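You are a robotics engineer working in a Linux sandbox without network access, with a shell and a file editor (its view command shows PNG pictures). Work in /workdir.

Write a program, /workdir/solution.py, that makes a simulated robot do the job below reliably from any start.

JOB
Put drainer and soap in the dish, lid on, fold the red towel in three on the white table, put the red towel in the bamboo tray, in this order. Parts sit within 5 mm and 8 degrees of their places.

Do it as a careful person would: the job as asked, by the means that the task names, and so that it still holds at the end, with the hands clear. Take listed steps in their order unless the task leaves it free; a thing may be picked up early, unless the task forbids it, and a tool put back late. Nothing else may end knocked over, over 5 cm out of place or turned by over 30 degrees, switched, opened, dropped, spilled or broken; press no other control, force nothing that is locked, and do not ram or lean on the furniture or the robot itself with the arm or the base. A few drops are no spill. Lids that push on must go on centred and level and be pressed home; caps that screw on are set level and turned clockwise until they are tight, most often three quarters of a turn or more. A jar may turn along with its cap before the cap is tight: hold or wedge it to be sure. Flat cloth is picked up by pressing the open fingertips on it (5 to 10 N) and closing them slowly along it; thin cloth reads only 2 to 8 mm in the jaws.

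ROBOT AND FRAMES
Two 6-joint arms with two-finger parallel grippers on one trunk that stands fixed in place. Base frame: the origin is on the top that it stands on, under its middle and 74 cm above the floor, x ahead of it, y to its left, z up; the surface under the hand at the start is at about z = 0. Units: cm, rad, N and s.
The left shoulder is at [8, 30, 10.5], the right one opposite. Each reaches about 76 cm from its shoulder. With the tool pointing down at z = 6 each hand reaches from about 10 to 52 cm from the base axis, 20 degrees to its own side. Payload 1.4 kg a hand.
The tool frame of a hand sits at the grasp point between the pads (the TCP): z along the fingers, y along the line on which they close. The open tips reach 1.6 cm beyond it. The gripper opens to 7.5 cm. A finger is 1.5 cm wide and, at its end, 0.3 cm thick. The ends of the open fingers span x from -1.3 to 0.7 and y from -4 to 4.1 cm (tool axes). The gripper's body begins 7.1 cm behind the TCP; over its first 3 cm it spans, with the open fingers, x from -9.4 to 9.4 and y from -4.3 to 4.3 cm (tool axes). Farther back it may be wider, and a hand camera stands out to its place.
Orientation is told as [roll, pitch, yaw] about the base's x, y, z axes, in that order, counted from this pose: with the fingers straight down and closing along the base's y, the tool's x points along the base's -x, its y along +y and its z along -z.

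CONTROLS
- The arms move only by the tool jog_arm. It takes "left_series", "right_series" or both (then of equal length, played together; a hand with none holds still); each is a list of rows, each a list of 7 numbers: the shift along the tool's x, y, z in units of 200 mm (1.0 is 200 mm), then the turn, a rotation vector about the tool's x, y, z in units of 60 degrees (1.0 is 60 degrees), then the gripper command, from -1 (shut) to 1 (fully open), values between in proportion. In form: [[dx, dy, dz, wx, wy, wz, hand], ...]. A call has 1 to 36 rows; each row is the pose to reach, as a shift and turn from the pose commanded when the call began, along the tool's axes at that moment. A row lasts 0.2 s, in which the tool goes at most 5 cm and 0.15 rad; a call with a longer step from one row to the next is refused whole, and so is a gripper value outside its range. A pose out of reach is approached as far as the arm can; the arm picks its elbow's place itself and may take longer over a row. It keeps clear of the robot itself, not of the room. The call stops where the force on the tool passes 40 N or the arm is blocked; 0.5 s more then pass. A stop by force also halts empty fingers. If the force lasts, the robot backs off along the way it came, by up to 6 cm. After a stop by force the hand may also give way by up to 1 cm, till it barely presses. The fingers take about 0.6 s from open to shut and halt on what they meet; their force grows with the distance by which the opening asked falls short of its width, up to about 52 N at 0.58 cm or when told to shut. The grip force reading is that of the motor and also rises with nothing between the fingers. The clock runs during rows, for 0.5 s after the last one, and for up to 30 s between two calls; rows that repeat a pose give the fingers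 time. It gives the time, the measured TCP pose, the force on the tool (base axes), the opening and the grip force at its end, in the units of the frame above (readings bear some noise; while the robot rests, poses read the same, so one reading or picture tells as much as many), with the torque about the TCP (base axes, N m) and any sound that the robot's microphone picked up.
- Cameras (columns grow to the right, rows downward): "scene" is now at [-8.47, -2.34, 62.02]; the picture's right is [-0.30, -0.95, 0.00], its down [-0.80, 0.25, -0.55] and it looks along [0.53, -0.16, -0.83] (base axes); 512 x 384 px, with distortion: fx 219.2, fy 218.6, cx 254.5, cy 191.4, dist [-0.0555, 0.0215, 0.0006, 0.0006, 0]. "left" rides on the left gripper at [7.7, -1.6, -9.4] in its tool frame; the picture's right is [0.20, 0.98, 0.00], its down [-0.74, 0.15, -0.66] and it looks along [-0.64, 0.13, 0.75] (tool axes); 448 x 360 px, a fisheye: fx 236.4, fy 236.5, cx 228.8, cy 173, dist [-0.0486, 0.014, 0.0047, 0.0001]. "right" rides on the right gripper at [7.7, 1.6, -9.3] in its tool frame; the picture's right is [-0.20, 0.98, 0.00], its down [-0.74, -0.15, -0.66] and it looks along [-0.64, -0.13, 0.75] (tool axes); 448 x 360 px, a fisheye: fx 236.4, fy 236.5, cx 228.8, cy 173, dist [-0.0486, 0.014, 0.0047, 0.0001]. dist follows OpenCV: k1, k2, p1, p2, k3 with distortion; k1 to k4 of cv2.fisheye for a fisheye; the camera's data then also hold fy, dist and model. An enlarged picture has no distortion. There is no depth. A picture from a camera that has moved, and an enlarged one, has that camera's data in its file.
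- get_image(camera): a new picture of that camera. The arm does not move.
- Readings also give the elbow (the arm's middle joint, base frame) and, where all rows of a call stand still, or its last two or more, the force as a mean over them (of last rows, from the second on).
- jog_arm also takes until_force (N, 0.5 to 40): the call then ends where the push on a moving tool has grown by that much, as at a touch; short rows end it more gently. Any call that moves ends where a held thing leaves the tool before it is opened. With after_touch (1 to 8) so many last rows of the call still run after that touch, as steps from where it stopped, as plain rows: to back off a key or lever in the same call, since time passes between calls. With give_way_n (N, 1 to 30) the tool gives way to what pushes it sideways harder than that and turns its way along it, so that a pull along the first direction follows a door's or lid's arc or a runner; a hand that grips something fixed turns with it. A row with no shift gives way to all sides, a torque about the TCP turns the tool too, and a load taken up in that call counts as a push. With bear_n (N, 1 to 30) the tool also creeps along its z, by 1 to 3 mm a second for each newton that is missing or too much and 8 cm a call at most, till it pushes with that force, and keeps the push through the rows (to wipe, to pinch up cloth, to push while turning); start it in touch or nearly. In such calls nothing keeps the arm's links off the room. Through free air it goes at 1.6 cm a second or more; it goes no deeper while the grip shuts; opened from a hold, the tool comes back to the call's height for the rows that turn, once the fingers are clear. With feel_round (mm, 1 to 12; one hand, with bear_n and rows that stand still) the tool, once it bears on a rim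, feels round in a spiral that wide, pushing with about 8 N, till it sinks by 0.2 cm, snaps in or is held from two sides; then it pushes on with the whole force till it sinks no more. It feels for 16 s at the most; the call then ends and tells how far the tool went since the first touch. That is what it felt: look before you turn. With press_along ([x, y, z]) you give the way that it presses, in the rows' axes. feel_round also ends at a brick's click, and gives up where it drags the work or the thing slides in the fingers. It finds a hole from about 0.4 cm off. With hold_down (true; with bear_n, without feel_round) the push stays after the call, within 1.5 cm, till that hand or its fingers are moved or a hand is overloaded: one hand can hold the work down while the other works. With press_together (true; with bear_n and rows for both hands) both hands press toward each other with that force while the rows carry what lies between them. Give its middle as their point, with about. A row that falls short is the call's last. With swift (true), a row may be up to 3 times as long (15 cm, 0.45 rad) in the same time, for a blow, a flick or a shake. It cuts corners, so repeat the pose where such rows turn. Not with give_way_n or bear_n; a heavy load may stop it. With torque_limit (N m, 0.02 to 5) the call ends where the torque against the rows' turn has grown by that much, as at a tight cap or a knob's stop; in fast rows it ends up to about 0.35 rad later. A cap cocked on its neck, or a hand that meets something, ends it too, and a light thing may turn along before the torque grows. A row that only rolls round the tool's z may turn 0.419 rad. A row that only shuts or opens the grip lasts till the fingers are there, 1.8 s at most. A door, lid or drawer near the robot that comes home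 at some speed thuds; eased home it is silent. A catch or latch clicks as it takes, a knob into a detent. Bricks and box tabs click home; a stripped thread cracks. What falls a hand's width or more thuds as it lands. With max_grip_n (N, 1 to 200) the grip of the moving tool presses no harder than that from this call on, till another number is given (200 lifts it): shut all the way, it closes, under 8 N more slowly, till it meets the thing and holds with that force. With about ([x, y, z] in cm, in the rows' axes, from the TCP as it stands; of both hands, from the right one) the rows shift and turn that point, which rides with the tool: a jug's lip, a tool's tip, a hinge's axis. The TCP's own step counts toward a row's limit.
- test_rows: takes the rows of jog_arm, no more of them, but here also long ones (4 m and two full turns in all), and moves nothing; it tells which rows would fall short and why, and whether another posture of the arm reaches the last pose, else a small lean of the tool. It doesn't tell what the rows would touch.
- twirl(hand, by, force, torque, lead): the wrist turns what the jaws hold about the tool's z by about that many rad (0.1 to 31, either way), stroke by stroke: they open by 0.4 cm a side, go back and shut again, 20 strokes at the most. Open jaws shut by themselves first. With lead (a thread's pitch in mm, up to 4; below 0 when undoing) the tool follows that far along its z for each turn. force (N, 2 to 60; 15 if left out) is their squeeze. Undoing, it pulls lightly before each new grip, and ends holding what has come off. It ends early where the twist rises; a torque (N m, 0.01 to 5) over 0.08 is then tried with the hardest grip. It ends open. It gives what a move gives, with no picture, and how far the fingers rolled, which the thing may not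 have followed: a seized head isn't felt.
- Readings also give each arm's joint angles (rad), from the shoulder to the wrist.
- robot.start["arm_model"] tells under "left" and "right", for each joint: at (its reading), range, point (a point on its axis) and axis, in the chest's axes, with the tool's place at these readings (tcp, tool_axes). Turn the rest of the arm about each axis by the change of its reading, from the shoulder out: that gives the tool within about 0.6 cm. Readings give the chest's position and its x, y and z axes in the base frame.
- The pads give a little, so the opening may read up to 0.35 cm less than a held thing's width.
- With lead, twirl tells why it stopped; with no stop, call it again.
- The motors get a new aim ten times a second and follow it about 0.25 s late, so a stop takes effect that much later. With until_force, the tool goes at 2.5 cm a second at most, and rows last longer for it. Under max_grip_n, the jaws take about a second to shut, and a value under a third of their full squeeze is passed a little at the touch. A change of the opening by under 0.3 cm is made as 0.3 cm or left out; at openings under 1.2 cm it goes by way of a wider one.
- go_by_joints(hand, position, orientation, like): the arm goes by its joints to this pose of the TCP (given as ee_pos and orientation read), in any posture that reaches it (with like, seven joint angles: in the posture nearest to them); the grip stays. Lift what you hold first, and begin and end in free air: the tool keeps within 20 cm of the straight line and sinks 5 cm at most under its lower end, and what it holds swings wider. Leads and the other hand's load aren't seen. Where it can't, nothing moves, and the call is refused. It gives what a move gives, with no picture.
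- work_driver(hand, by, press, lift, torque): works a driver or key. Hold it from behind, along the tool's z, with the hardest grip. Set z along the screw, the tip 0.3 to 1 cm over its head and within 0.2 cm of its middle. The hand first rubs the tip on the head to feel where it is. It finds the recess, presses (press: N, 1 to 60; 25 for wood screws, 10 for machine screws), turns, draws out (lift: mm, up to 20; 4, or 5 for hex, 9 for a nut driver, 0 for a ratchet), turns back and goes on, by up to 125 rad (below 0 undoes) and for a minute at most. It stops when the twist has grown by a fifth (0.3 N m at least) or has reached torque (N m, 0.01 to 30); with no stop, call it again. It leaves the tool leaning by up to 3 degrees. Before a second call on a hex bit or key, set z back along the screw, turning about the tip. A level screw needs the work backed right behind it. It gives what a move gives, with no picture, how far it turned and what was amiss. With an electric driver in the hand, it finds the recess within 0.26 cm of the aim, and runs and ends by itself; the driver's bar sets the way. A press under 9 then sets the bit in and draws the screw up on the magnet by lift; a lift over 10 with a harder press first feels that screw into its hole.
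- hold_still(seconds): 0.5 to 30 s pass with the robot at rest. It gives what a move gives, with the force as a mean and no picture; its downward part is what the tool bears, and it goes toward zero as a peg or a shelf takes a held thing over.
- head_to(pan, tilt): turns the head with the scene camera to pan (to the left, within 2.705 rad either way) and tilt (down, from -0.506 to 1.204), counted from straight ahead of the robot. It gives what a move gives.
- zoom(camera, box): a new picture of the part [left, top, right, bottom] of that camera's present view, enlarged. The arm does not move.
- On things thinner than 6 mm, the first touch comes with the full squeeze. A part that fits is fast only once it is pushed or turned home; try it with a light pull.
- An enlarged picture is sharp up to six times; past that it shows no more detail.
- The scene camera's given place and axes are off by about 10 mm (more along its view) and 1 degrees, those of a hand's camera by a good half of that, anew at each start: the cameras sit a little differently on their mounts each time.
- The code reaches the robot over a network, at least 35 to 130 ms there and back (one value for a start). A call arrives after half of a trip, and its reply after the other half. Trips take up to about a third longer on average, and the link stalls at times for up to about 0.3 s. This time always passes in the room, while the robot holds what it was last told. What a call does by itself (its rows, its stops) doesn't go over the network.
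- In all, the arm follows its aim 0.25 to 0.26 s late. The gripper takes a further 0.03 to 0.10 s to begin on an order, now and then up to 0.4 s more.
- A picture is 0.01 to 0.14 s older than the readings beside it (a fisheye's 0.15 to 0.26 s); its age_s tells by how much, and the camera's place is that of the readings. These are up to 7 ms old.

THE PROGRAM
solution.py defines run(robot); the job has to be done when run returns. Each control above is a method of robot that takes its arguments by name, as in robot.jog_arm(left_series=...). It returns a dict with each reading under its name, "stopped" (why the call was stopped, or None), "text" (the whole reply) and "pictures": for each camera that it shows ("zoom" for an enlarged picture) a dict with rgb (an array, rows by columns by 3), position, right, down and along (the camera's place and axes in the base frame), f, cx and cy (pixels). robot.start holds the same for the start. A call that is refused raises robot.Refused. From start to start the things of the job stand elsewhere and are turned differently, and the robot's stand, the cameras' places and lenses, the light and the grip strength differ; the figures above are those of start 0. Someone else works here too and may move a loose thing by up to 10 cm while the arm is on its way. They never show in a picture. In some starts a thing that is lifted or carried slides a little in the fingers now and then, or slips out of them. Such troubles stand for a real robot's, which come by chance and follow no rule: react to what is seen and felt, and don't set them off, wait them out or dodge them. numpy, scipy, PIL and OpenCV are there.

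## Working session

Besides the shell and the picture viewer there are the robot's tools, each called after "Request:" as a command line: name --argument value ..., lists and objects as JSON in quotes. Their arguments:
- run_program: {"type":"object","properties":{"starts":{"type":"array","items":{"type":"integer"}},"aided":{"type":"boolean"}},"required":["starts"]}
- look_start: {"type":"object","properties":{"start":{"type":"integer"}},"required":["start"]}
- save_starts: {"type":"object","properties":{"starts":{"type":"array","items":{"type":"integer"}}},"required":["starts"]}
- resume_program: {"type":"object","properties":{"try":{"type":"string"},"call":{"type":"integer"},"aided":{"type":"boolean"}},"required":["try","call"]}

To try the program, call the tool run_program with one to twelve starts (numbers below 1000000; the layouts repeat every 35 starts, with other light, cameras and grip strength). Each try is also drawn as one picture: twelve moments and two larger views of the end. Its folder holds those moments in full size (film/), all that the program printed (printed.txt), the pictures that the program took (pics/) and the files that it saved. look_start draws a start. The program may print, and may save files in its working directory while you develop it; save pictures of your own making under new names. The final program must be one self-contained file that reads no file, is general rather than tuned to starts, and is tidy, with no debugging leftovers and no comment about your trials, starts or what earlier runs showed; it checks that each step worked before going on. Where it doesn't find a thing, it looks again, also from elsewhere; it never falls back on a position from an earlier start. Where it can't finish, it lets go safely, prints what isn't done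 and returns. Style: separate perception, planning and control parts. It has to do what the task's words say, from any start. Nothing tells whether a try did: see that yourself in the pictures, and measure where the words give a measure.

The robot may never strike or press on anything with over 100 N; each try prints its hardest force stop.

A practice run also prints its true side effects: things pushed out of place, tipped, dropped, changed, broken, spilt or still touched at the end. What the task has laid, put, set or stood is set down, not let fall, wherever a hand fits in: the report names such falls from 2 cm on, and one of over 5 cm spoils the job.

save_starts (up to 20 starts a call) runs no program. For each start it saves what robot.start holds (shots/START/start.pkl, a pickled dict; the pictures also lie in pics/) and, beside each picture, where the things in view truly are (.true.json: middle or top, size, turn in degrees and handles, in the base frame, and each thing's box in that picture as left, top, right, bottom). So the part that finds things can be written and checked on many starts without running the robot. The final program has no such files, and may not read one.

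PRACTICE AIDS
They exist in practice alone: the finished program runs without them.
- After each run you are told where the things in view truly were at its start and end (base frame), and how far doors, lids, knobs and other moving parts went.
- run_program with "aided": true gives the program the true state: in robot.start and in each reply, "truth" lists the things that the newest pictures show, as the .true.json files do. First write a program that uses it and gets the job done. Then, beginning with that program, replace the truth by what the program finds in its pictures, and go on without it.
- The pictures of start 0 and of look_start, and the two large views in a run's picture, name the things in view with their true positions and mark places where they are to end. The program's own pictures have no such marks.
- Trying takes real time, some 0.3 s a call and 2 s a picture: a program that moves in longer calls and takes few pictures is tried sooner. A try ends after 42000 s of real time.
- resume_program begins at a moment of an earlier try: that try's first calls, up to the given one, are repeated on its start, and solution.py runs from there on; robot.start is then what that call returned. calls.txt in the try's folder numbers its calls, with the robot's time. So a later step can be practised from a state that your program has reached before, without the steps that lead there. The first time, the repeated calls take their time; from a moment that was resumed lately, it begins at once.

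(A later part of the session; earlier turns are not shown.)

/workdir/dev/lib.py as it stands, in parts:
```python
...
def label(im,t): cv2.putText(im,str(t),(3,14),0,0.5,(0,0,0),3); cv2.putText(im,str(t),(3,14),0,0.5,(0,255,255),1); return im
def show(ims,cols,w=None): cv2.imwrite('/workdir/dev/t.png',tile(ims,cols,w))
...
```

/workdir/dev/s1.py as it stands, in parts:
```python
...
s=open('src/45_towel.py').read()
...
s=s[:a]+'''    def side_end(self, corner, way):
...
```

View /workdir/dev/ta.png

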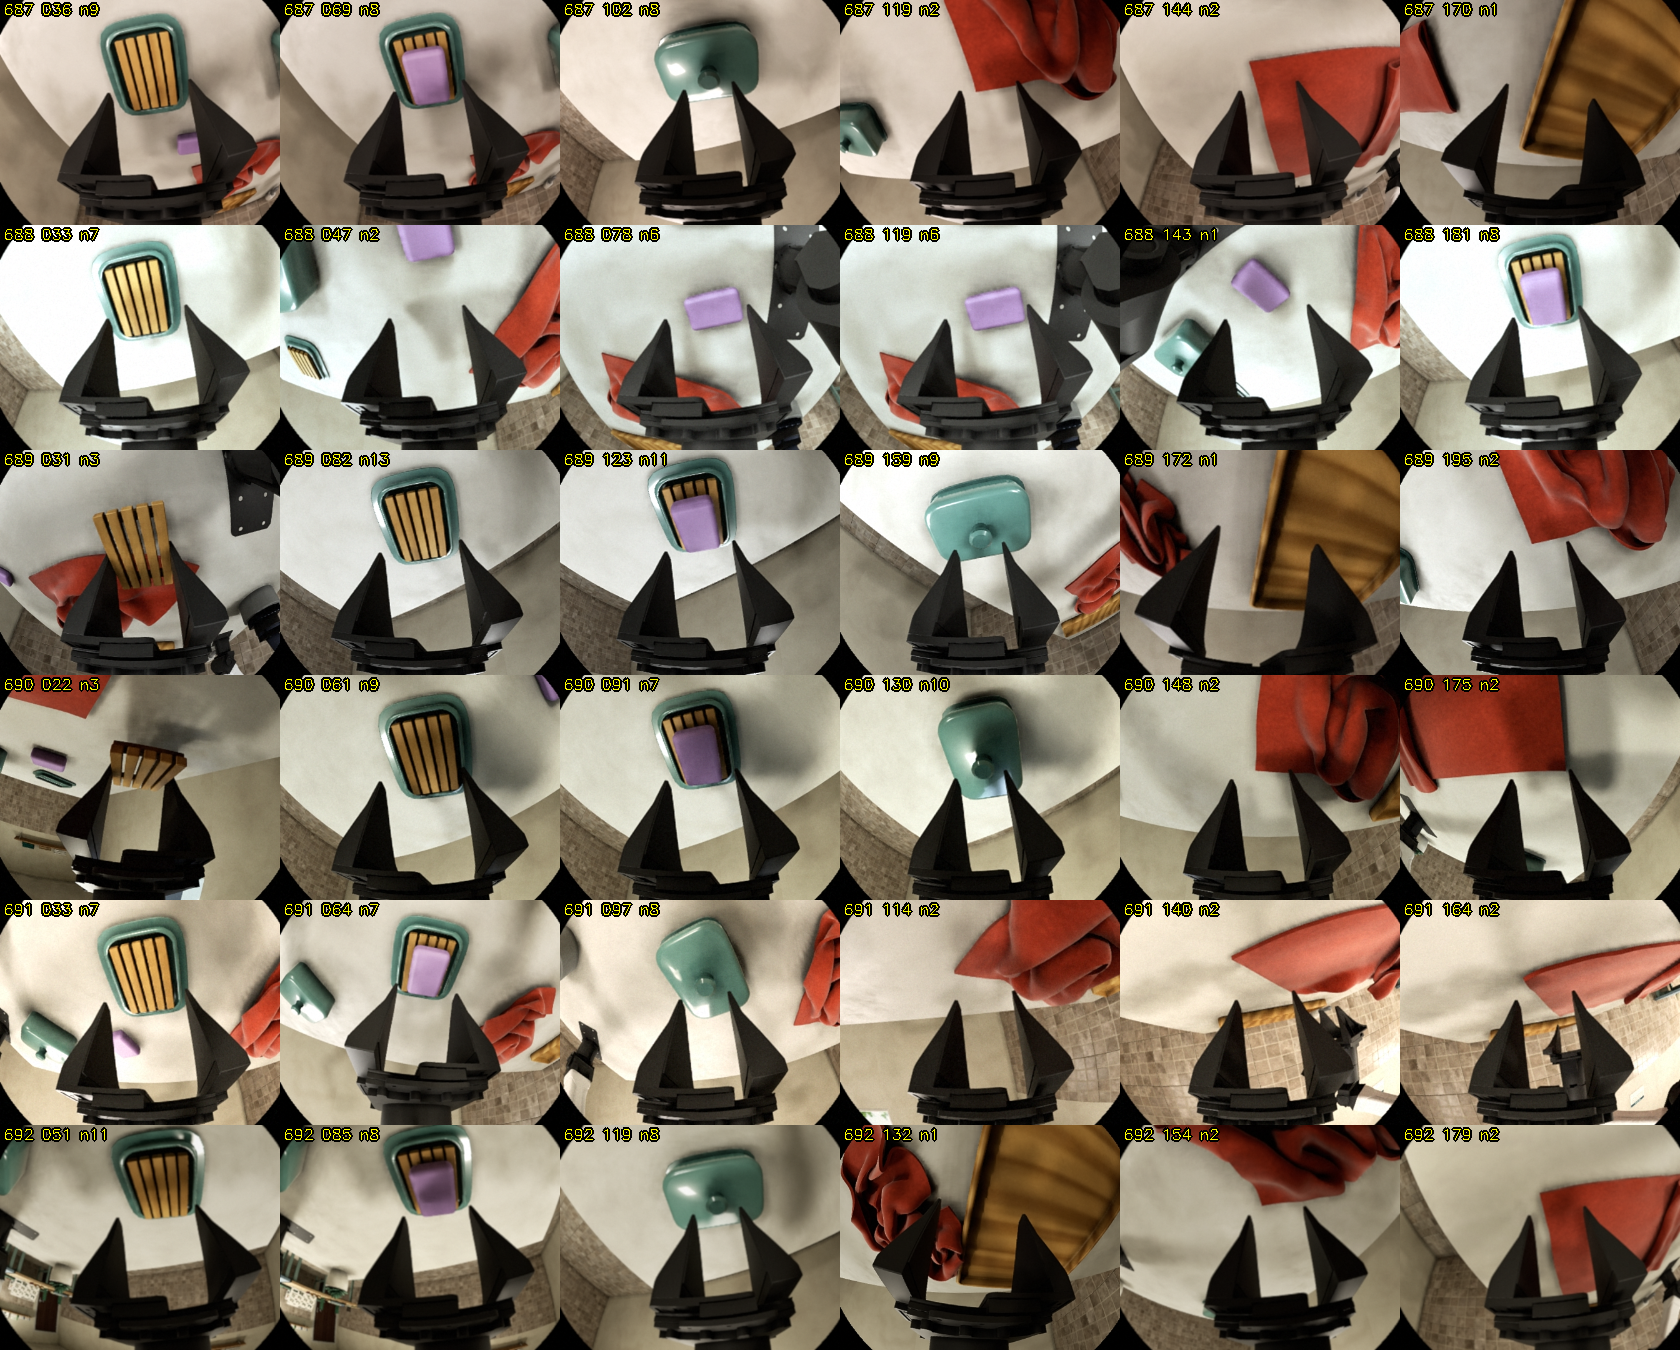

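View /workdir/dev/tb.png

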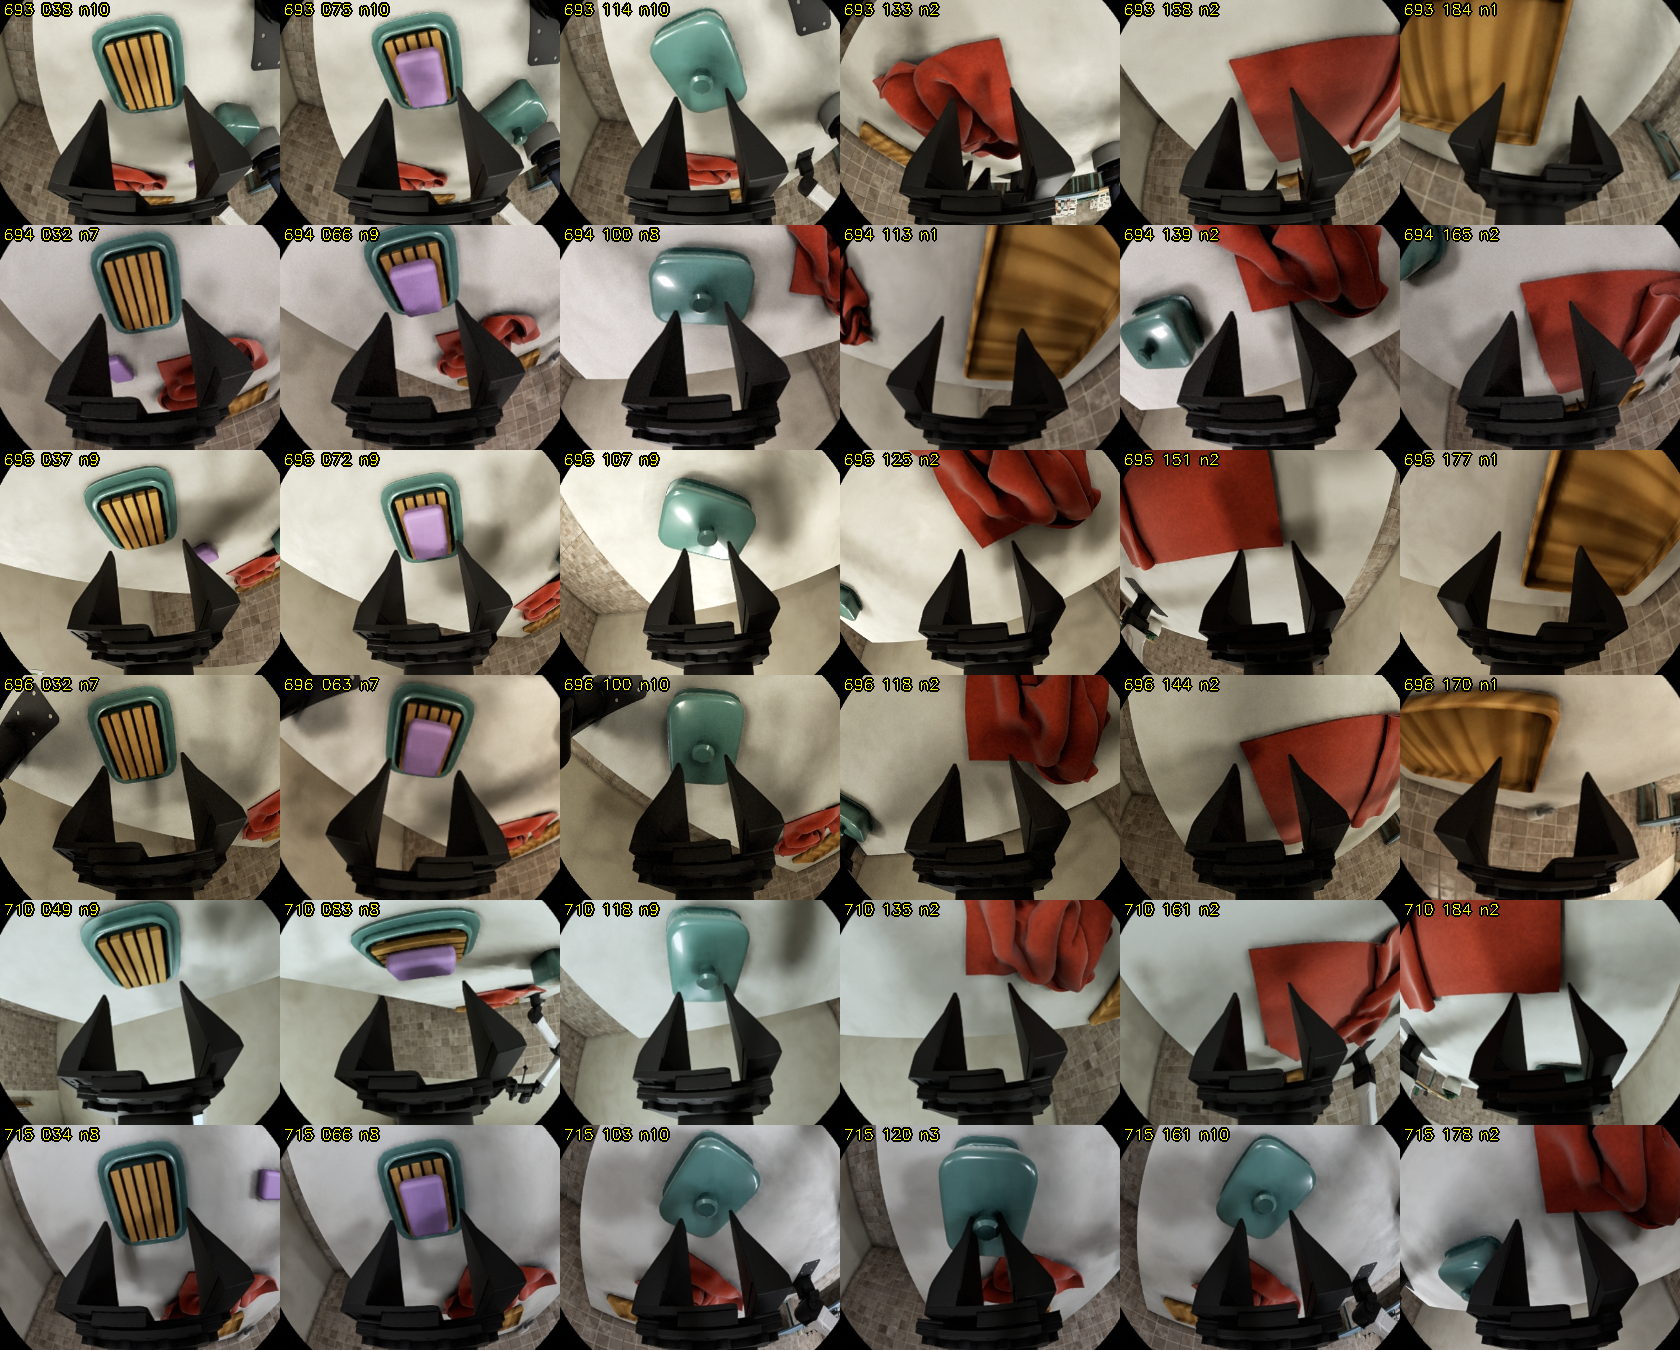

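```bash
cd /workdir/dev; python3 - <<'E'
from lib import *
def row(d,a,b,kinds):
    F=[f for f in sorted(glob.glob(f'/workdir/runs/119_start{d}/pics/*.png')) if a<=int(os.path.basename(f)[:3])<=b and f.split('_')[-1][0] in kinds]
    return [label(cv2.resize(cv2.imread(f),(225,175)),f'{d} '+os.path.basename(f)[:5]) for f in F]
show(row(688,44,150,'lr')+row(689,10,62,'lr')+row(690,12,42,'lr')+row(692,12,36,'lr'),8); os.system('cp t.png ta.png')
show(row(715,94,170,'lrz'),9); os.system('cp t.png tb.png')
E
sed -n 101,330p src/60_job.py
```

```text
class Assembly:
    """Puts the drainer, the soap and the lid in their places."""

    ORDER = (DRAINER, SOAP, LID)
    GRIP_FORCE = 25

    def __init__(self, workplace):
        self.place, self.arms, self.eyes = workplace, workplace.arms, workplace.eyes
        self.held, self.misses = None, 0

    def run(self, seated=0):
        """Moves one part after another until both a hand's camera and the head's show them all in their places."""
        scene = self.place.scene
        for _ in range(24):
            shape = next((later for later in self.ORDER[:seated:-1] if scene.on_dish(later)), self.ORDER[seated])
            try:
                error = self.move(shape, shape is self.ORDER[seated] and not scene.on_dish(LID))
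            except Failed as reason:
                note('failed', reason)
                error = self.let_go()
            self.look()
            note('seat error', shape.name, scene.seat_error(shape), error, truth_error(shape))
            if error is not None and self.sits_well(shape, error):
                seated += 1
            while not all(map(self.still_seated, self.ORDER[:seated])) and not scene.on_dish(LID):
                seated -= 1
            if seated == len(self.ORDER):
                return
        raise Failed(f"the {self.ORDER[seated].name} is not in its place")

    def look(self):
        """Finds the dish and those parts that no other one covers."""
        self.place.survey((LID,), (DISH,))
        if not self.place.scene.on_dish(LID):
            self.place.survey((SOAP, DISH), (DRAINER,))
            if not self.place.scene.on_dish(SOAP):
                self.place.survey((DRAINER,))

    @staticmethod
    def close_enough(error, limit):
        return np.linalg.norm(error[:2]) < limit and abs(error[2]) < limit / 4

    def sits_well(self, shape, error):
        """Whether the part is in its place, by the head's camera and by the error that the hand's has shown."""
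        scene = self.place.scene
        if shape is LID:
            close_up = self.eyes.enlarge("scene", self.eyes.look("scene"), around(scene.poses[LID], LID, 2.5))
            if not lid_is_home(close_up, scene):
                return False
        return self.close_enough((error + scene.seat_error(shape)) / 2, HANDLING[shape].tolerance)

    def still_seated(self, shape):
        return self.close_enough(self.place.scene.seat_error(shape), 0.9)

    def move(self, shape, into_dish):
        """Takes a part to the dish or to a spare place. If it now sits in the dish, tells how far off it is."""
        scene = self.place.scene
        free = shape is LID or (self.misses < 3 and (scene.in_dish(shape) or not scene.on_dish(shape)))
        transfer = free and plan_transfer(shape, scene, into_dish)
        if not transfer:
            return self.make_room(shape)
        note('plan', shape.name, transfer.hand, np.arccos(-transfer.grip[1][2, 2]), transfer.width, transfer.into_dish)
        dish = self.preview(transfer) if shape is LID and transfer.into_dish else None
        self.take(shape, transfer)
        return self.seat(shape, dish) if transfer.into_dish else self.set_aside(shape, transfer.goal)

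    def make_room(self, shape):
        """For a part that can't be moved as things stand: takes the lid away, or draws the part into the clear."""
        scene, self.misses = self.place.scene, 0
        if shape is LID:
            raise Failed("no hand can move the lid")
        lid_is_near = distance(scene.poses[LID][0], scene.poses[DISH][0]) < 12.5
        if lid_is_near and (scene.in_dish(shape) or room_round(shape, scene) > 2.5):
            self.move(LID, False)
        else:
            self.nudge(shape, *plan_nudge(shape, scene))

    def nudge(self, shape, hand, rot, shift):
        """Presses the shut fingers on the part and draws it along."""
        scene = self.place.scene
        note('nudge', shape.name, hand, np.arccos(-rot[2, 2]), shift)
        touching = tcp_for(raised(scene.poses[shape], shape.height)[0], rot), rot
        self.place.travel(hand, inverse(hand, *raised(touching, HOVER)), OPEN)
        seen = fit_by_hand(self.eyes.look(hand), shape, scene.poses, 2.0, ASKEW, sure=0.3)
        touching = tcp_for(placed(shape.height * UP, seen), rot), rot
        self.arms.set_jaws([hand], 0.0)
        self.arms.settle({hand: raised(touching, 0.8)}, shift=1.0)
        path = [within_reach(hand, (touching[0] + share * (shift - 0.5 * UP), rot)) for share in np.linspace(0, 1.3, 6)]
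        self.arms.follow({hand: [pressing(hand, pose, 7.0) for pose in path[:1] + path]}, shift=0.8)
        note('nudged', self.arms.pose(hand)[0] - touching[0], self.arms.reading[hand + '_wrist_force'])
        self.arms.settle({hand: within_reach(hand, raised(self.arms.pose(hand), HOVER))}, shift=1.5)

    def preview(self, transfer):
        """The dish as the hand sees it from where it will hold the lid, which then hides most of it."""
        hand, scene = transfer.hand, transfer.scene
        high, low = (compose((at_height(transfer.goal[0], height), transfer.goal[1]), transfer.grip)
                     for height in (HANDLING[LID].over_dish, ABOVE_RIM))
        self.place.travel(hand, inverse(hand, *high), OPEN, scene)
        self.arms.settle({hand: low})
        return fit_by_hand(self.eyes.look(hand), DISH, scene.poses, 2.0)

    def take(self, shape, transfer):
        """Grips the part where the hand's camera shows it, and lifts it."""
        hand, poses, start = transfer.hand, dict(transfer.scene.poses), transfer.scene.poses[shape]
        self.misses += 1
        if transfer.scene.in_dish(shape):
            transfer.grip = raised(transfer.grip, max(ABOVE_RIM - lowest_tip(compose(start, transfer.grip)), 0))
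        self.place.travel(hand, reaching(hand, raised(compose(start, transfer.grip), HOVER), 0.3), OPEN, transfer.scene)
        self.straddle(transfer, poses)
        self.arms.set_jaws([hand], 0.0, max_grip_n=self.GRIP_FORCE)
        self.held = transfer
        if not self.holding():
            self.release()
            raise Failed(f"the fingers did not close on the {shape.name}")
        near_dish, self.misses = distance(start[0], poses[DISH][0]) < 12, 0
        height = HANDLING[shape].over_dish if near_dish else HANDLING[shape].carry_height
        self.arms.settle({hand: raised(self.arms.pose(hand), height - start[0][2])})
        transfer.grip = compose(inverted(self.in_hand(shape, self.eyes.look(hand), poses[DISH])), self.arms.pose(hand))

    def straddle(self, transfer, poses):
        """Centres the open fingers over the part by the hand's camera, and lowers them to either side of it."""
        shape, hand, trim = transfer.shape, transfer.hand, np.zeros(3)
        spread = ASKEW if transfer.scene.on_dish(shape) else IN_AIR
        for count in range(6):
            poses[shape] = fit_by_hand(self.eyes.look(hand), shape, poses, 0.0 if count else 2.0, spread)
            goal = compose(poses[shape], transfer.grip)
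            goal = within_reach(hand, goal) if spread is ASKEW else goal
            sideways = at_height(goal[0] - self.arms.pose(hand)[0], 0.0) @ goal[1][:, 1]
            if count and abs(sideways) < 0.22 * (transfer.opening - transfer.width):
                break
            trim = self.arms.approach(hand, (*raised(goal, 1.8), transfer.opening), trim, shift=2.0)
        for _ in range(3):
            trim = self.arms.approach(hand, goal, trim, shift=2.0)
            miss = np.linalg.norm(self.arms.pose(hand)[0] - goal[0])
            note('at grip', self.arms.pose(hand)[0] - goal[0], count)
            if miss < 0.45:
                break
        if miss > 0.9:
            self.arms.settle({hand: within_reach(hand, raised(self.arms.pose(hand), HOVER))})
            raise Failed(f"the fingers do not get round the {shape.name}")

    def holding(self):
        note('width', self.arms.width(self.held.hand), self.arms.reading[self.held.hand + '_gripper_force'])
        return self.arms.squeezes(self.held.hand) and abs(self.arms.width(self.held.hand) - self.held.width) < 0.7

    def held_pose(self):
        return compose(self.arms.pose(self.held.hand), inverted(self.held.grip))

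    def in_hand(self, shape, view, dish):
        """Where the picture shows the part that is in the fingers."""
        if not self.holding():
            raise Failed(f"the {shape.name} has slipped")
        return fit_by_hand(view, shape, {**self.held.scene.poses, shape: self.held_pose(), DISH: dish}, 0.0, IN_HAND)

    def carry(self, shape, *goals):
        """Takes the held part to the first of these poses that it can get to; from the dish, it first goes well up."""
        held, now = self.held, self.held_pose()
        starts = [*clear_of_dish(shape, now), now] if distance(now[0], held.scene.poses[DISH][0]) < 9 else [now]
        path = first_found(carry_path(shape, held.hand, held.grip, start, goal, held.scene, most_lean=0.12)
                           for goal, start in itertools.product(goals, starts))
        if path is None:
            raise Failed(f"there is no way to carry the {shape.name}")
        if not self.arms.track({held.hand: path}, shift=3.0):
            raise Failed(f"carrying the {shape.name} was cut short")

    def seat(self, shape, previewed):
        """Carries the part over the dish, lines it up by the hand's camera, sets it down and looks how it sits."""
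        transfer, handling = self.held, HANDLING[shape]
        hand, dish = transfer.hand, previewed or transfer.scene.poses[DISH]
        spare = [raised(pose, dish[0][2]) for pose in clear_of_dish(shape, (dish[0], transfer.goal[1]))]
        self.carry(shape, *spare, (at_height(transfer.goal[0], handling.over_dish), transfer.goal[1]))
        stage, trim, limits = 0, np.zeros(3), (0.5, 0.2, 0.45 if shape is LID else 0.2)
        for count in range(16):
            view = self.eyes.look(hand)
            part = self.in_hand(shape, view, dish)
            dish = fit_by_hand(view, DISH, {DISH: previewed or dish, shape: part}, 0.0 if count or previewed else 1.6,
                               REVISITED if previewed else NEXT_SIGHT if count else FIRST_SIGHT)
            tool, off = self.arms.pose(hand), distance(compose(inverted(dish), part)[0], (0, 0))
            note('relative', compose(inverted(dish), part)[0], np.degrees(wrap(yaw_of(part) - yaw_of(dish), np.pi)), 'true', truth_error(shape))
            stage = stage + 1 if off < limits[stage] + 0.015 * count else 0
            if stage == 3:
                break
            bottom = max(SEAT[shape] - 0.05, ABOVE_RIM - lowest_tip(compose(inverted(part), tool)))
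            goal = lined_up(tool, part, dish, (handling.last_check + 1.0, handling.last_check, bottom)[stage])
            trim = self.arms.approach(hand, goal, trim * [1, 1, stage < 2], shift=0.8)
        else:
            raise Failed(f"the {shape.name} cannot be lined up")
        if shape is LID:
            self.rock(hand, goal)
        self.release()
        self.place.scene.poses[shape] = transfer.goal
        return seating_error(self.eyes.look(hand), shape, dish)

    def rock(self, hand, pose):
        """Presses lightly and goes round in a small circle, so that the lid finds its way over the rim."""
        middle, rot = pressing(hand, forward(hand, reaching(hand, pose, 0.16)), 2.5)
        ring = 0.42 * at_height(direction(np.arange(0, 7.1, 0.785)), 0)
        self.arms.track({hand: [within_reach(hand, (middle + step, rot)) for step in (0, *ring, 0)]})

    def set_aside(self, shape, goal):
        self.carry(shape, (at_height(goal[0], HANDLING[shape].carry_height), goal[1]))
        self.arms.settle({self.held.hand: compose(raised(goal, -0.3), self.held.grip)}, shift=1.0)
        self.release()
        self.place.scene.poses[shape] = goal

    def release(self):
        """Opens the fingers and lifts them; where something keeps them from opening, tries again a little higher."""
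        hand, self.held = self.held.hand, None
        opening = min(self.arms.width(hand) + 1.9, OPEN)
        for _ in range(4):
            self.arms.set_jaws([hand], opening)
            if self.arms.width(hand) > opening - 0.7:
                break
            note('blocked', self.arms.width(hand))
            self.arms.set_jaws([hand], 0.0)
            self.arms.settle({hand: raised(self.arms.pose(hand), 0.35)})
        self.arms.settle({hand: raised(self.arms.pose(hand), HOVER)}, shift=1.5, max_grip_n=200)

    def let_go(self):
        """After a mishap: sets down what is still in the fingers, on a free place nearby."""
        if self.held and self.arms.squeezes(self.held.hand):
            shape, now = self.held.shape, self.held_pose()
            scene = replace(self.held.scene, poses={**self.held.scene.poses, shape: now})
            for xy in spare_places(shape, scene, now[0])[:20]:
                try:
                    return self.set_aside(shape, standing(xy, yaw_of(now)))
                except Failed:
                    continue
        if self.held:
            self.release()
```

View /workdir/dev/ta.png

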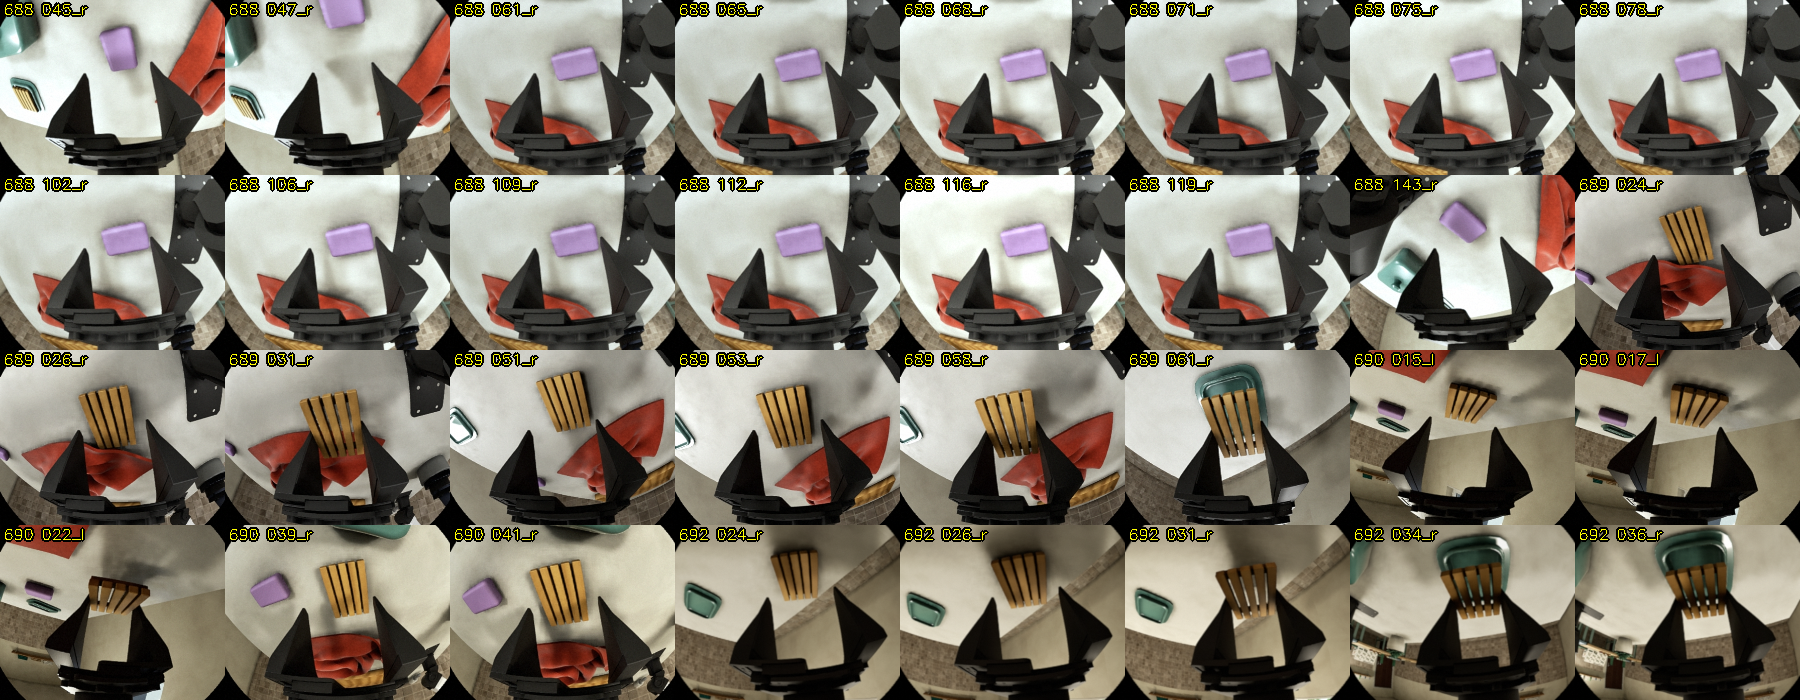

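View /workdir/dev/tb.png

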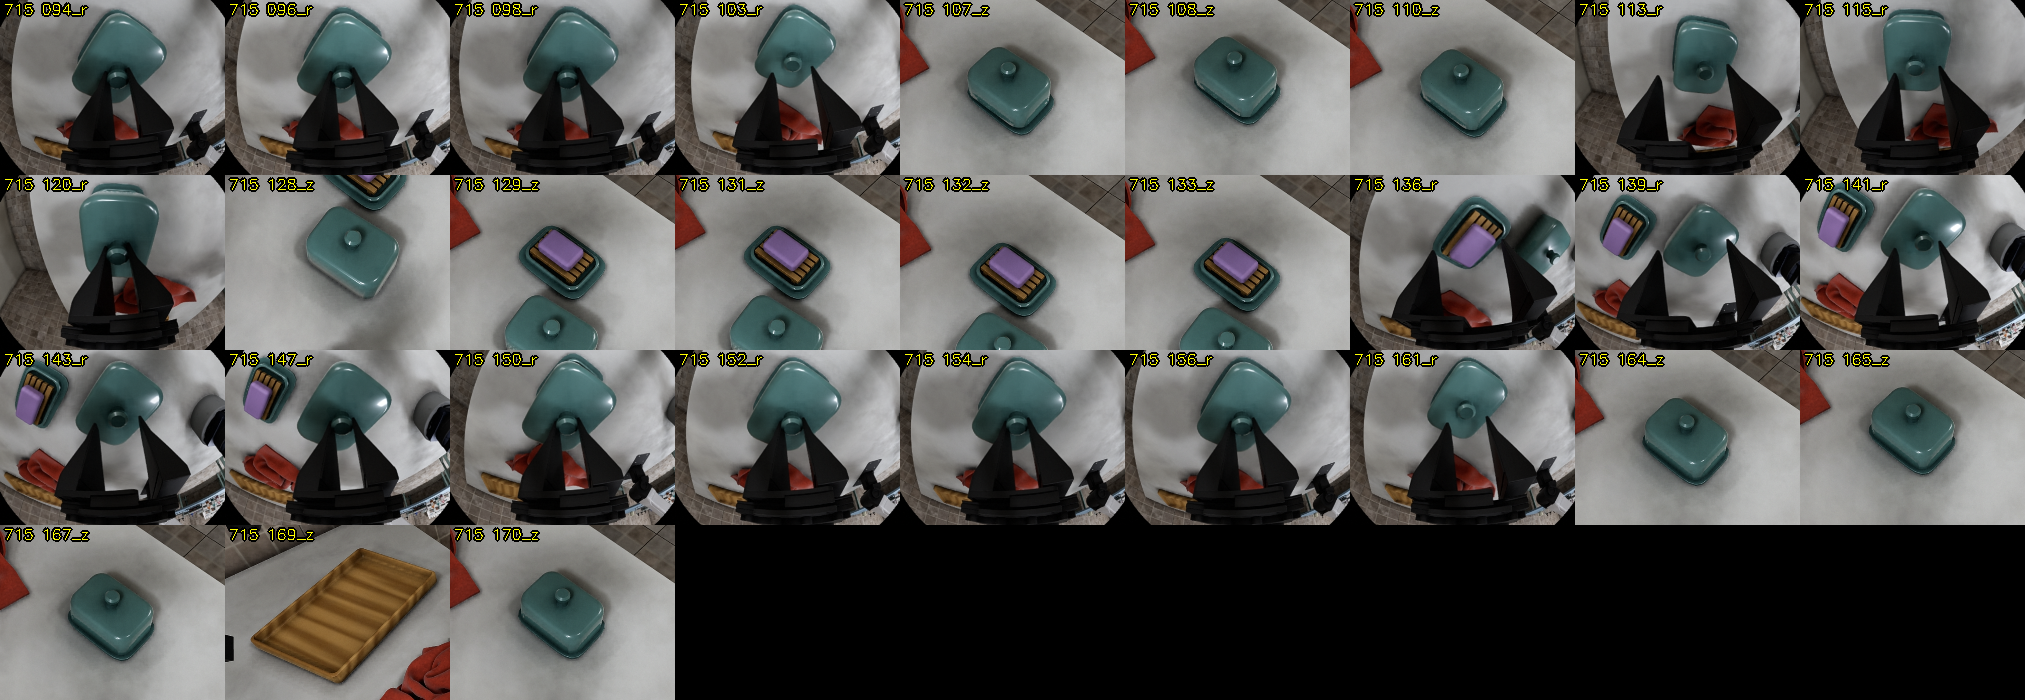

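```bash
cd /workdir/dev; cat > t142.py <<'E'
# call numbers of pictures: t142.py RUNDIR pic...
import glob,os,sys
d='/workdir/runs/'+sys.argv[1]
F=sorted(glob.glob(d+'/pics/*.png'))[3:]; C=[l.split() for l in open(d+'/calls.txt')]; P=[c[0] for c in C if c[-1] in('get_image','zoom')]
M={int(os.path.basename(f)[:3]):p for f,p in zip(F,P)}; print(len(F),len(P),{k:M.get(int(k)) for k in sys.argv[2:]})
E
python3 t142.py 119_start715 133 156; python3 t142.py 119_start689 31 51; sed -n 28,42p ../runs/119_start689/calls.txt | tr '\n' ';'; echo 'def run(robot):
    robot.get_image(camera="scene")' > ../solution.py
```

```text
168 168 {'133': '119', '156': '140'}
137 137 {'31': '28', '51': '46'}
28 26.2 s get_image;29 36.4 s jog_arm;30 37.4 s jog_arm;31 38.6 s jog_arm;32 41.7 s jog_arm;33 43.1 s jog_arm;34 43.2 s get_image;35 43.3 s zoom;36 43.5 s zoom;37 44.5 s jog_arm;38 44.6 s get_image;39 44.7 s zoom;40 44.9 s zoom;41 45.1 s zoom;42 45.4 s zoom;
```

```bash
cd /workdir; cat solution.py | head -20; ls dev | tail -30; wc dev/final_119.py
```

```text
def run(robot):
    robot.get_image(camera="scene")
t8.py
t80.py
t81.py
t82.py
t83.py
t84.py
t85.py
t86.py
t87.py
t88.py
t89.py
t9.py
t90.py
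t91.py
t92.py
t93.py
t94.py
t95.py
t96.py
t97.py
t98.py
t99.py
ta.png
tangles.pkl
tb.png
tc.png
tidy1.py
tile.py
unused.py
var.sh
  2979  18211 153602 dev/final_119.py
```

Request:
resume_program --try "119_start715" --call 119

```text
start 715: the program ran to its end; ended at 113 s after 1 calls; force stops 0; side effects: none; picture: runs/120_start715/film.png
truly, at the start (base frame, cm): teal soap dish middle [33.1, -3.9, 0.7], turned 49.0 degrees; slatted soap drainer middle [33.8, -18.1, 0.7], turned -114.0 degrees; purple soap bar middle [19.1, 7.4, 1.0], turned 137.0 degrees; teal china lid middle [17.1, -12.9, 3.2], turned -118.0 degrees; red towel middle [41.1, 22.0, 2.0], its own corners [[55.2, 18.4, 0.8], [43.4, 28.8, 0.3], [26.9, 34.8, 4.1], [38.3, 9.1, 0.3]], 29% lying open; white table top [36.2, 25.1, 0.0], turned 46.0 degrees; bamboo tray middle [62.5, 46.9, 1.4], turned 65.0 degrees
truly, at the end (base frame, cm): teal soap dish middle [33.0, -3.9, 0.7], turned 49.0 degrees; slatted soap drainer middle [33.1, -3.8, 1.3], turned -130.0 degrees; purple soap bar middle [33.2, -3.6, 2.9], turned 49.0 degrees; teal china lid middle [19.4, -2.0, 3.2], turned -124.0 degrees; red towel middle [41.1, 22.0, 2.0], its own corners [[55.2, 18.4, 0.8], [43.4, 28.8, 0.3], [26.9, 34.8, 4.1], [38.3, 9.1, 0.3]], 29% lying open; white table top [36.2, 25.1, 0.0], turned 46.0 degrees; bamboo tray inside top [62.5, 46.9, 0.6], turned 65.0 degrees
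```

```bash
cd /workdir; cat dev/t142.py; ls -d runs/119_*; head -40 runs/119_start687/calls.txt | cut -c1-200; cat runs/119_start687/printed.txt
```

```text
# call numbers of pictures: t142.py RUNDIR pic...
import glob,os,sys
d='/workdir/runs/'+sys.argv[1]
F=sorted(glob.glob(d+'/pics/*.png'))[3:]; C=[l.split() for l in open(d+'/calls.txt')]; P=[c[0] for c in C if c[-1] in('get_image','zoom')]
M={int(os.path.basename(f)[:3]):p for f,p in zip(F,P)}; print(len(F),len(P),{k:M.get(int(k)) for k in sys.argv[2:]})
runs/119_start687
runs/119_start688
runs/119_start689
runs/119_start690
runs/119_start691
runs/119_start692
runs/119_start693
runs/119_start694
runs/119_start695
runs/119_start696
runs/119_start710
runs/119_start715
1 2.7 s jog_arm
2 3.9 s head_to
3 3.9 s get_image
4 4.0 s zoom
5 4.1 s zoom
6 4.2 s get_image
7 6.3 s get_image
8 6.5 s zoom
9 6.6 s zoom
10 6.8 s zoom
11 7.0 s zoom
12 7.3 s zoom
13 12.0 s jog_arm
14 12.0 s get_image
15 13.1 s jog_arm
16 13.1 s get_image
17 13.9 s jog_arm
18 15.9 s jog_arm
19 17.1 s jog_arm
20 17.1 s get_image
21 20.3 s jog_arm
22 20.4 s get_image
23 21.9 s jog_arm
24 21.9 s get_image
25 23.2 s jog_arm
26 23.2 s get_image
27 24.5 s jog_arm
28 24.5 s get_image
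29 25.4 s jog_arm
30 25.4 s get_image
31 26.5 s jog_arm
32 27.7 s jog_arm
33 27.7 s get_image
34 31.2 s jog_arm
35 31.2 s get_image
36 31.4 s zoom
37 31.5 s zoom
38 31.7 s get_image
39 31.8 s zoom
40 32.0 s zoom
The job is done.
```

```bash
cd /workdir; cat dev/t120.py; cat dev/t122.py; ls runs/119_start687/pics | head -60
```

```text
# clean runs: last hand picture of each round of the dish work: t120.py RUNPREFIX
from lib import *
ims=[]
for d in sorted(glob.glob(f'/workdir/runs/{sys.argv[1]}_*')):
    F=sorted(glob.glob(d+'/pics/*.png'))[3:]; kind=[f.split('_')[-1][:-4] for f in F]
    s=''.join(k[0] for k in kind)
    import re
    rounds=[m for m in re.finditer('[lr]+',s)]
    row=[];long=0
    for m in rounds:
        if s[m.start()-2:m.start()]=='sz' and s[m.start()-8:m.start()]=='szzszzsz' and long>=3: break
        if m.end()-m.start()>=6: long+=1
        f=F[m.end()-1]
        row.append(label(cv2.resize(cv2.imread(f),(280,225)),d[-3:]+' '+os.path.basename(f)[:3]+' n%d'%(m.end()-m.start())))
        if len(row)==6: break
    ims+=row+[np.zeros_like(row[0])]*(6-len(row))
a=int(sys.argv[2]); show(ims[a*6:(a+6)*6],6)
# t122.py RUNDIR first last kinds cols
from lib import *
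d,a,b,kinds,cols=sys.argv[1],int(sys.argv[2]),int(sys.argv[3]),sys.argv[4],int(sys.argv[5])
F=[f for f in sorted(glob.glob(f'/workdir/runs/{d}/pics/*.png')) if a<=int(os.path.basename(f)[:3])<=b and f.split('_')[-1][0] in kinds]
w=1800//cols
show([label(cv2.resize(cv2.imread(f),(w,w*3//4)),os.path.basename(f)[:5]) for f in F],cols)
000_left.json
000_left.png
000_right.json
000_right.png
000_scene.json
000_scene.png
003_scene.json
003_scene.png
004_zoom.json
004_zoom.png
005_zoom.json
005_zoom.png
006_scene.json
006_scene.png
007_scene.json
007_scene.png
008_zoom.json
008_zoom.png
009_zoom.json
009_zoom.png
010_zoom.json
010_zoom.png
011_zoom.json
011_zoom.png
012_zoom.json
012_zoom.png
015_right.json
015_right.png
017_right.json
017_right.png
022_right.json
022_right.png
024_right.json
024_right.png
026_right.json
026_right.png
029_right.json
029_right.png
031_right.json
031_right.png
033_right.json
033_right.png
036_right.json
036_right.png
039_scene.json
039_scene.png
040_zoom.json
040_zoom.png
041_zoom.json
041_zoom.png
042_scene.json
042_scene.png
043_zoom.json
043_zoom.png
044_zoom.json
044_zoom.png
045_zoom.json
045_zoom.png
046_scene.json
046_scene.png
```

```bash
cd /workdir/dev; cat > t143.py <<'E'
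# rounds of hand pictures with their call numbers
import glob,os,sys,re
for d in sorted(glob.glob(f'/workdir/runs/{sys.argv[1]}_*')):
    F=sorted(glob.glob(d+'/pics/*.png'))[3:]; s=''.join(f.split('_')[-1][0] for f in F)
    C=[l.split() for l in open(d+'/calls.txt')]; P=[int(c[0]) for c in C if c[-1] in('get_image','zoom')]
    out=[]
    for m in list(re.finditer('[lr]+',s))[:8]:
        out.append(f"{s[m.start()]}{m.end()-m.start()}:{P[m.start()]}-{P[m.end()-1]}(p{os.path.basename(F[m.end()-1])[:3]})")
    print(d[-3:],len(F),len(P),' '.join(out))
E
python3 t143.py 119; python3 t120.py 119 0; cp t.png ta.png; python3 t120.py 119 6; cp t.png tb.png
```

```text
687 106 106 r9:14-33(p036) r8:45-62(p069) r8:73-91(p102) l2:106-107(p119) l2:126-127(p144) l1:150-150(p170) l2:171-172(p193) l1:198-198(p221)
688 202 202 r7:15-30(p033) r2:42-44(p047) r6:57-72(p078) r6:94-109(p119) r1:131-131(p143) r8:148-165(p181) r9:177-197(p216) r3:213-219(p239)
689 137 137 r3:22-28(p031) r13:46-73(p082) r11:85-110(p123) r9:122-142(p159) l1:155-155(p172) l2:174-175(p195) l2:194-195(p219) l1:218-218(p245)
690 125 125 l3:14-20(p022) r9:36-55(p061) r7:67-82(p091) r10:93-115(p130) l2:131-132(p148) l2:152-153(p175) l1:177-177(p202) l2:197-198(p224)
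691 111 111 r7:15-30(p033) l7:42-57(p064) r8:68-86(p097) l2:101-102(p114) l2:121-122(p140) l2:141-142(p164) l1:165-165(p190) l2:186-187(p213)
692 118 118 r11:22-45(p051) r8:58-75(p085) r8:86-104(p119) l1:117-117(p132) l2:135-136(p154) l2:155-156(p179) l1:179-179(p205) l2:200-201(p228)
693 112 112 r10:14-35(p038) r10:47-68(p075) r10:80-102(p114) l2:117-118(p133) l2:137-138(p158) l1:161-161(p184) l2:182-183(p207) l1:208-208(p234)
694 111 111 r7:14-29(p032) r9:41-60(p066) r8:71-89(p100) l1:102-102(p113) l2:123-124(p139) l2:144-145(p165) l1:168-168(p191) l2:189-190(p214)
695 109 109 r9:15-34(p037) r9:46-65(p072) r9:76-96(p107) l2:111-112(p125) l2:131-132(p151) l1:155-155(p177) l2:176-177(p201) l1:205-205(p231)
696 106 106 r7:15-30(p032) l7:42-57(p063) r10:68-90(p100) l2:105-106(p118) l2:125-126(p144) l1:149-149(p170) l2:168-169(p191) l1:195-195(p219)
710 121 121 r9:25-44(p049) r8:57-74(p083) r9:85-105(p118) l2:120-121(p135) l2:141-142(p161) l2:161-162(p184) l1:185-185(p210) l2:204-205(p231)
715 168 168 r8:14-31(p034) r8:43-60(p066) r10:71-93(p103) r3:101-107(p120) r10:122-144(p161) l2:159-160(p178) l2:180-181(p204) l2:231-232(p258)
```

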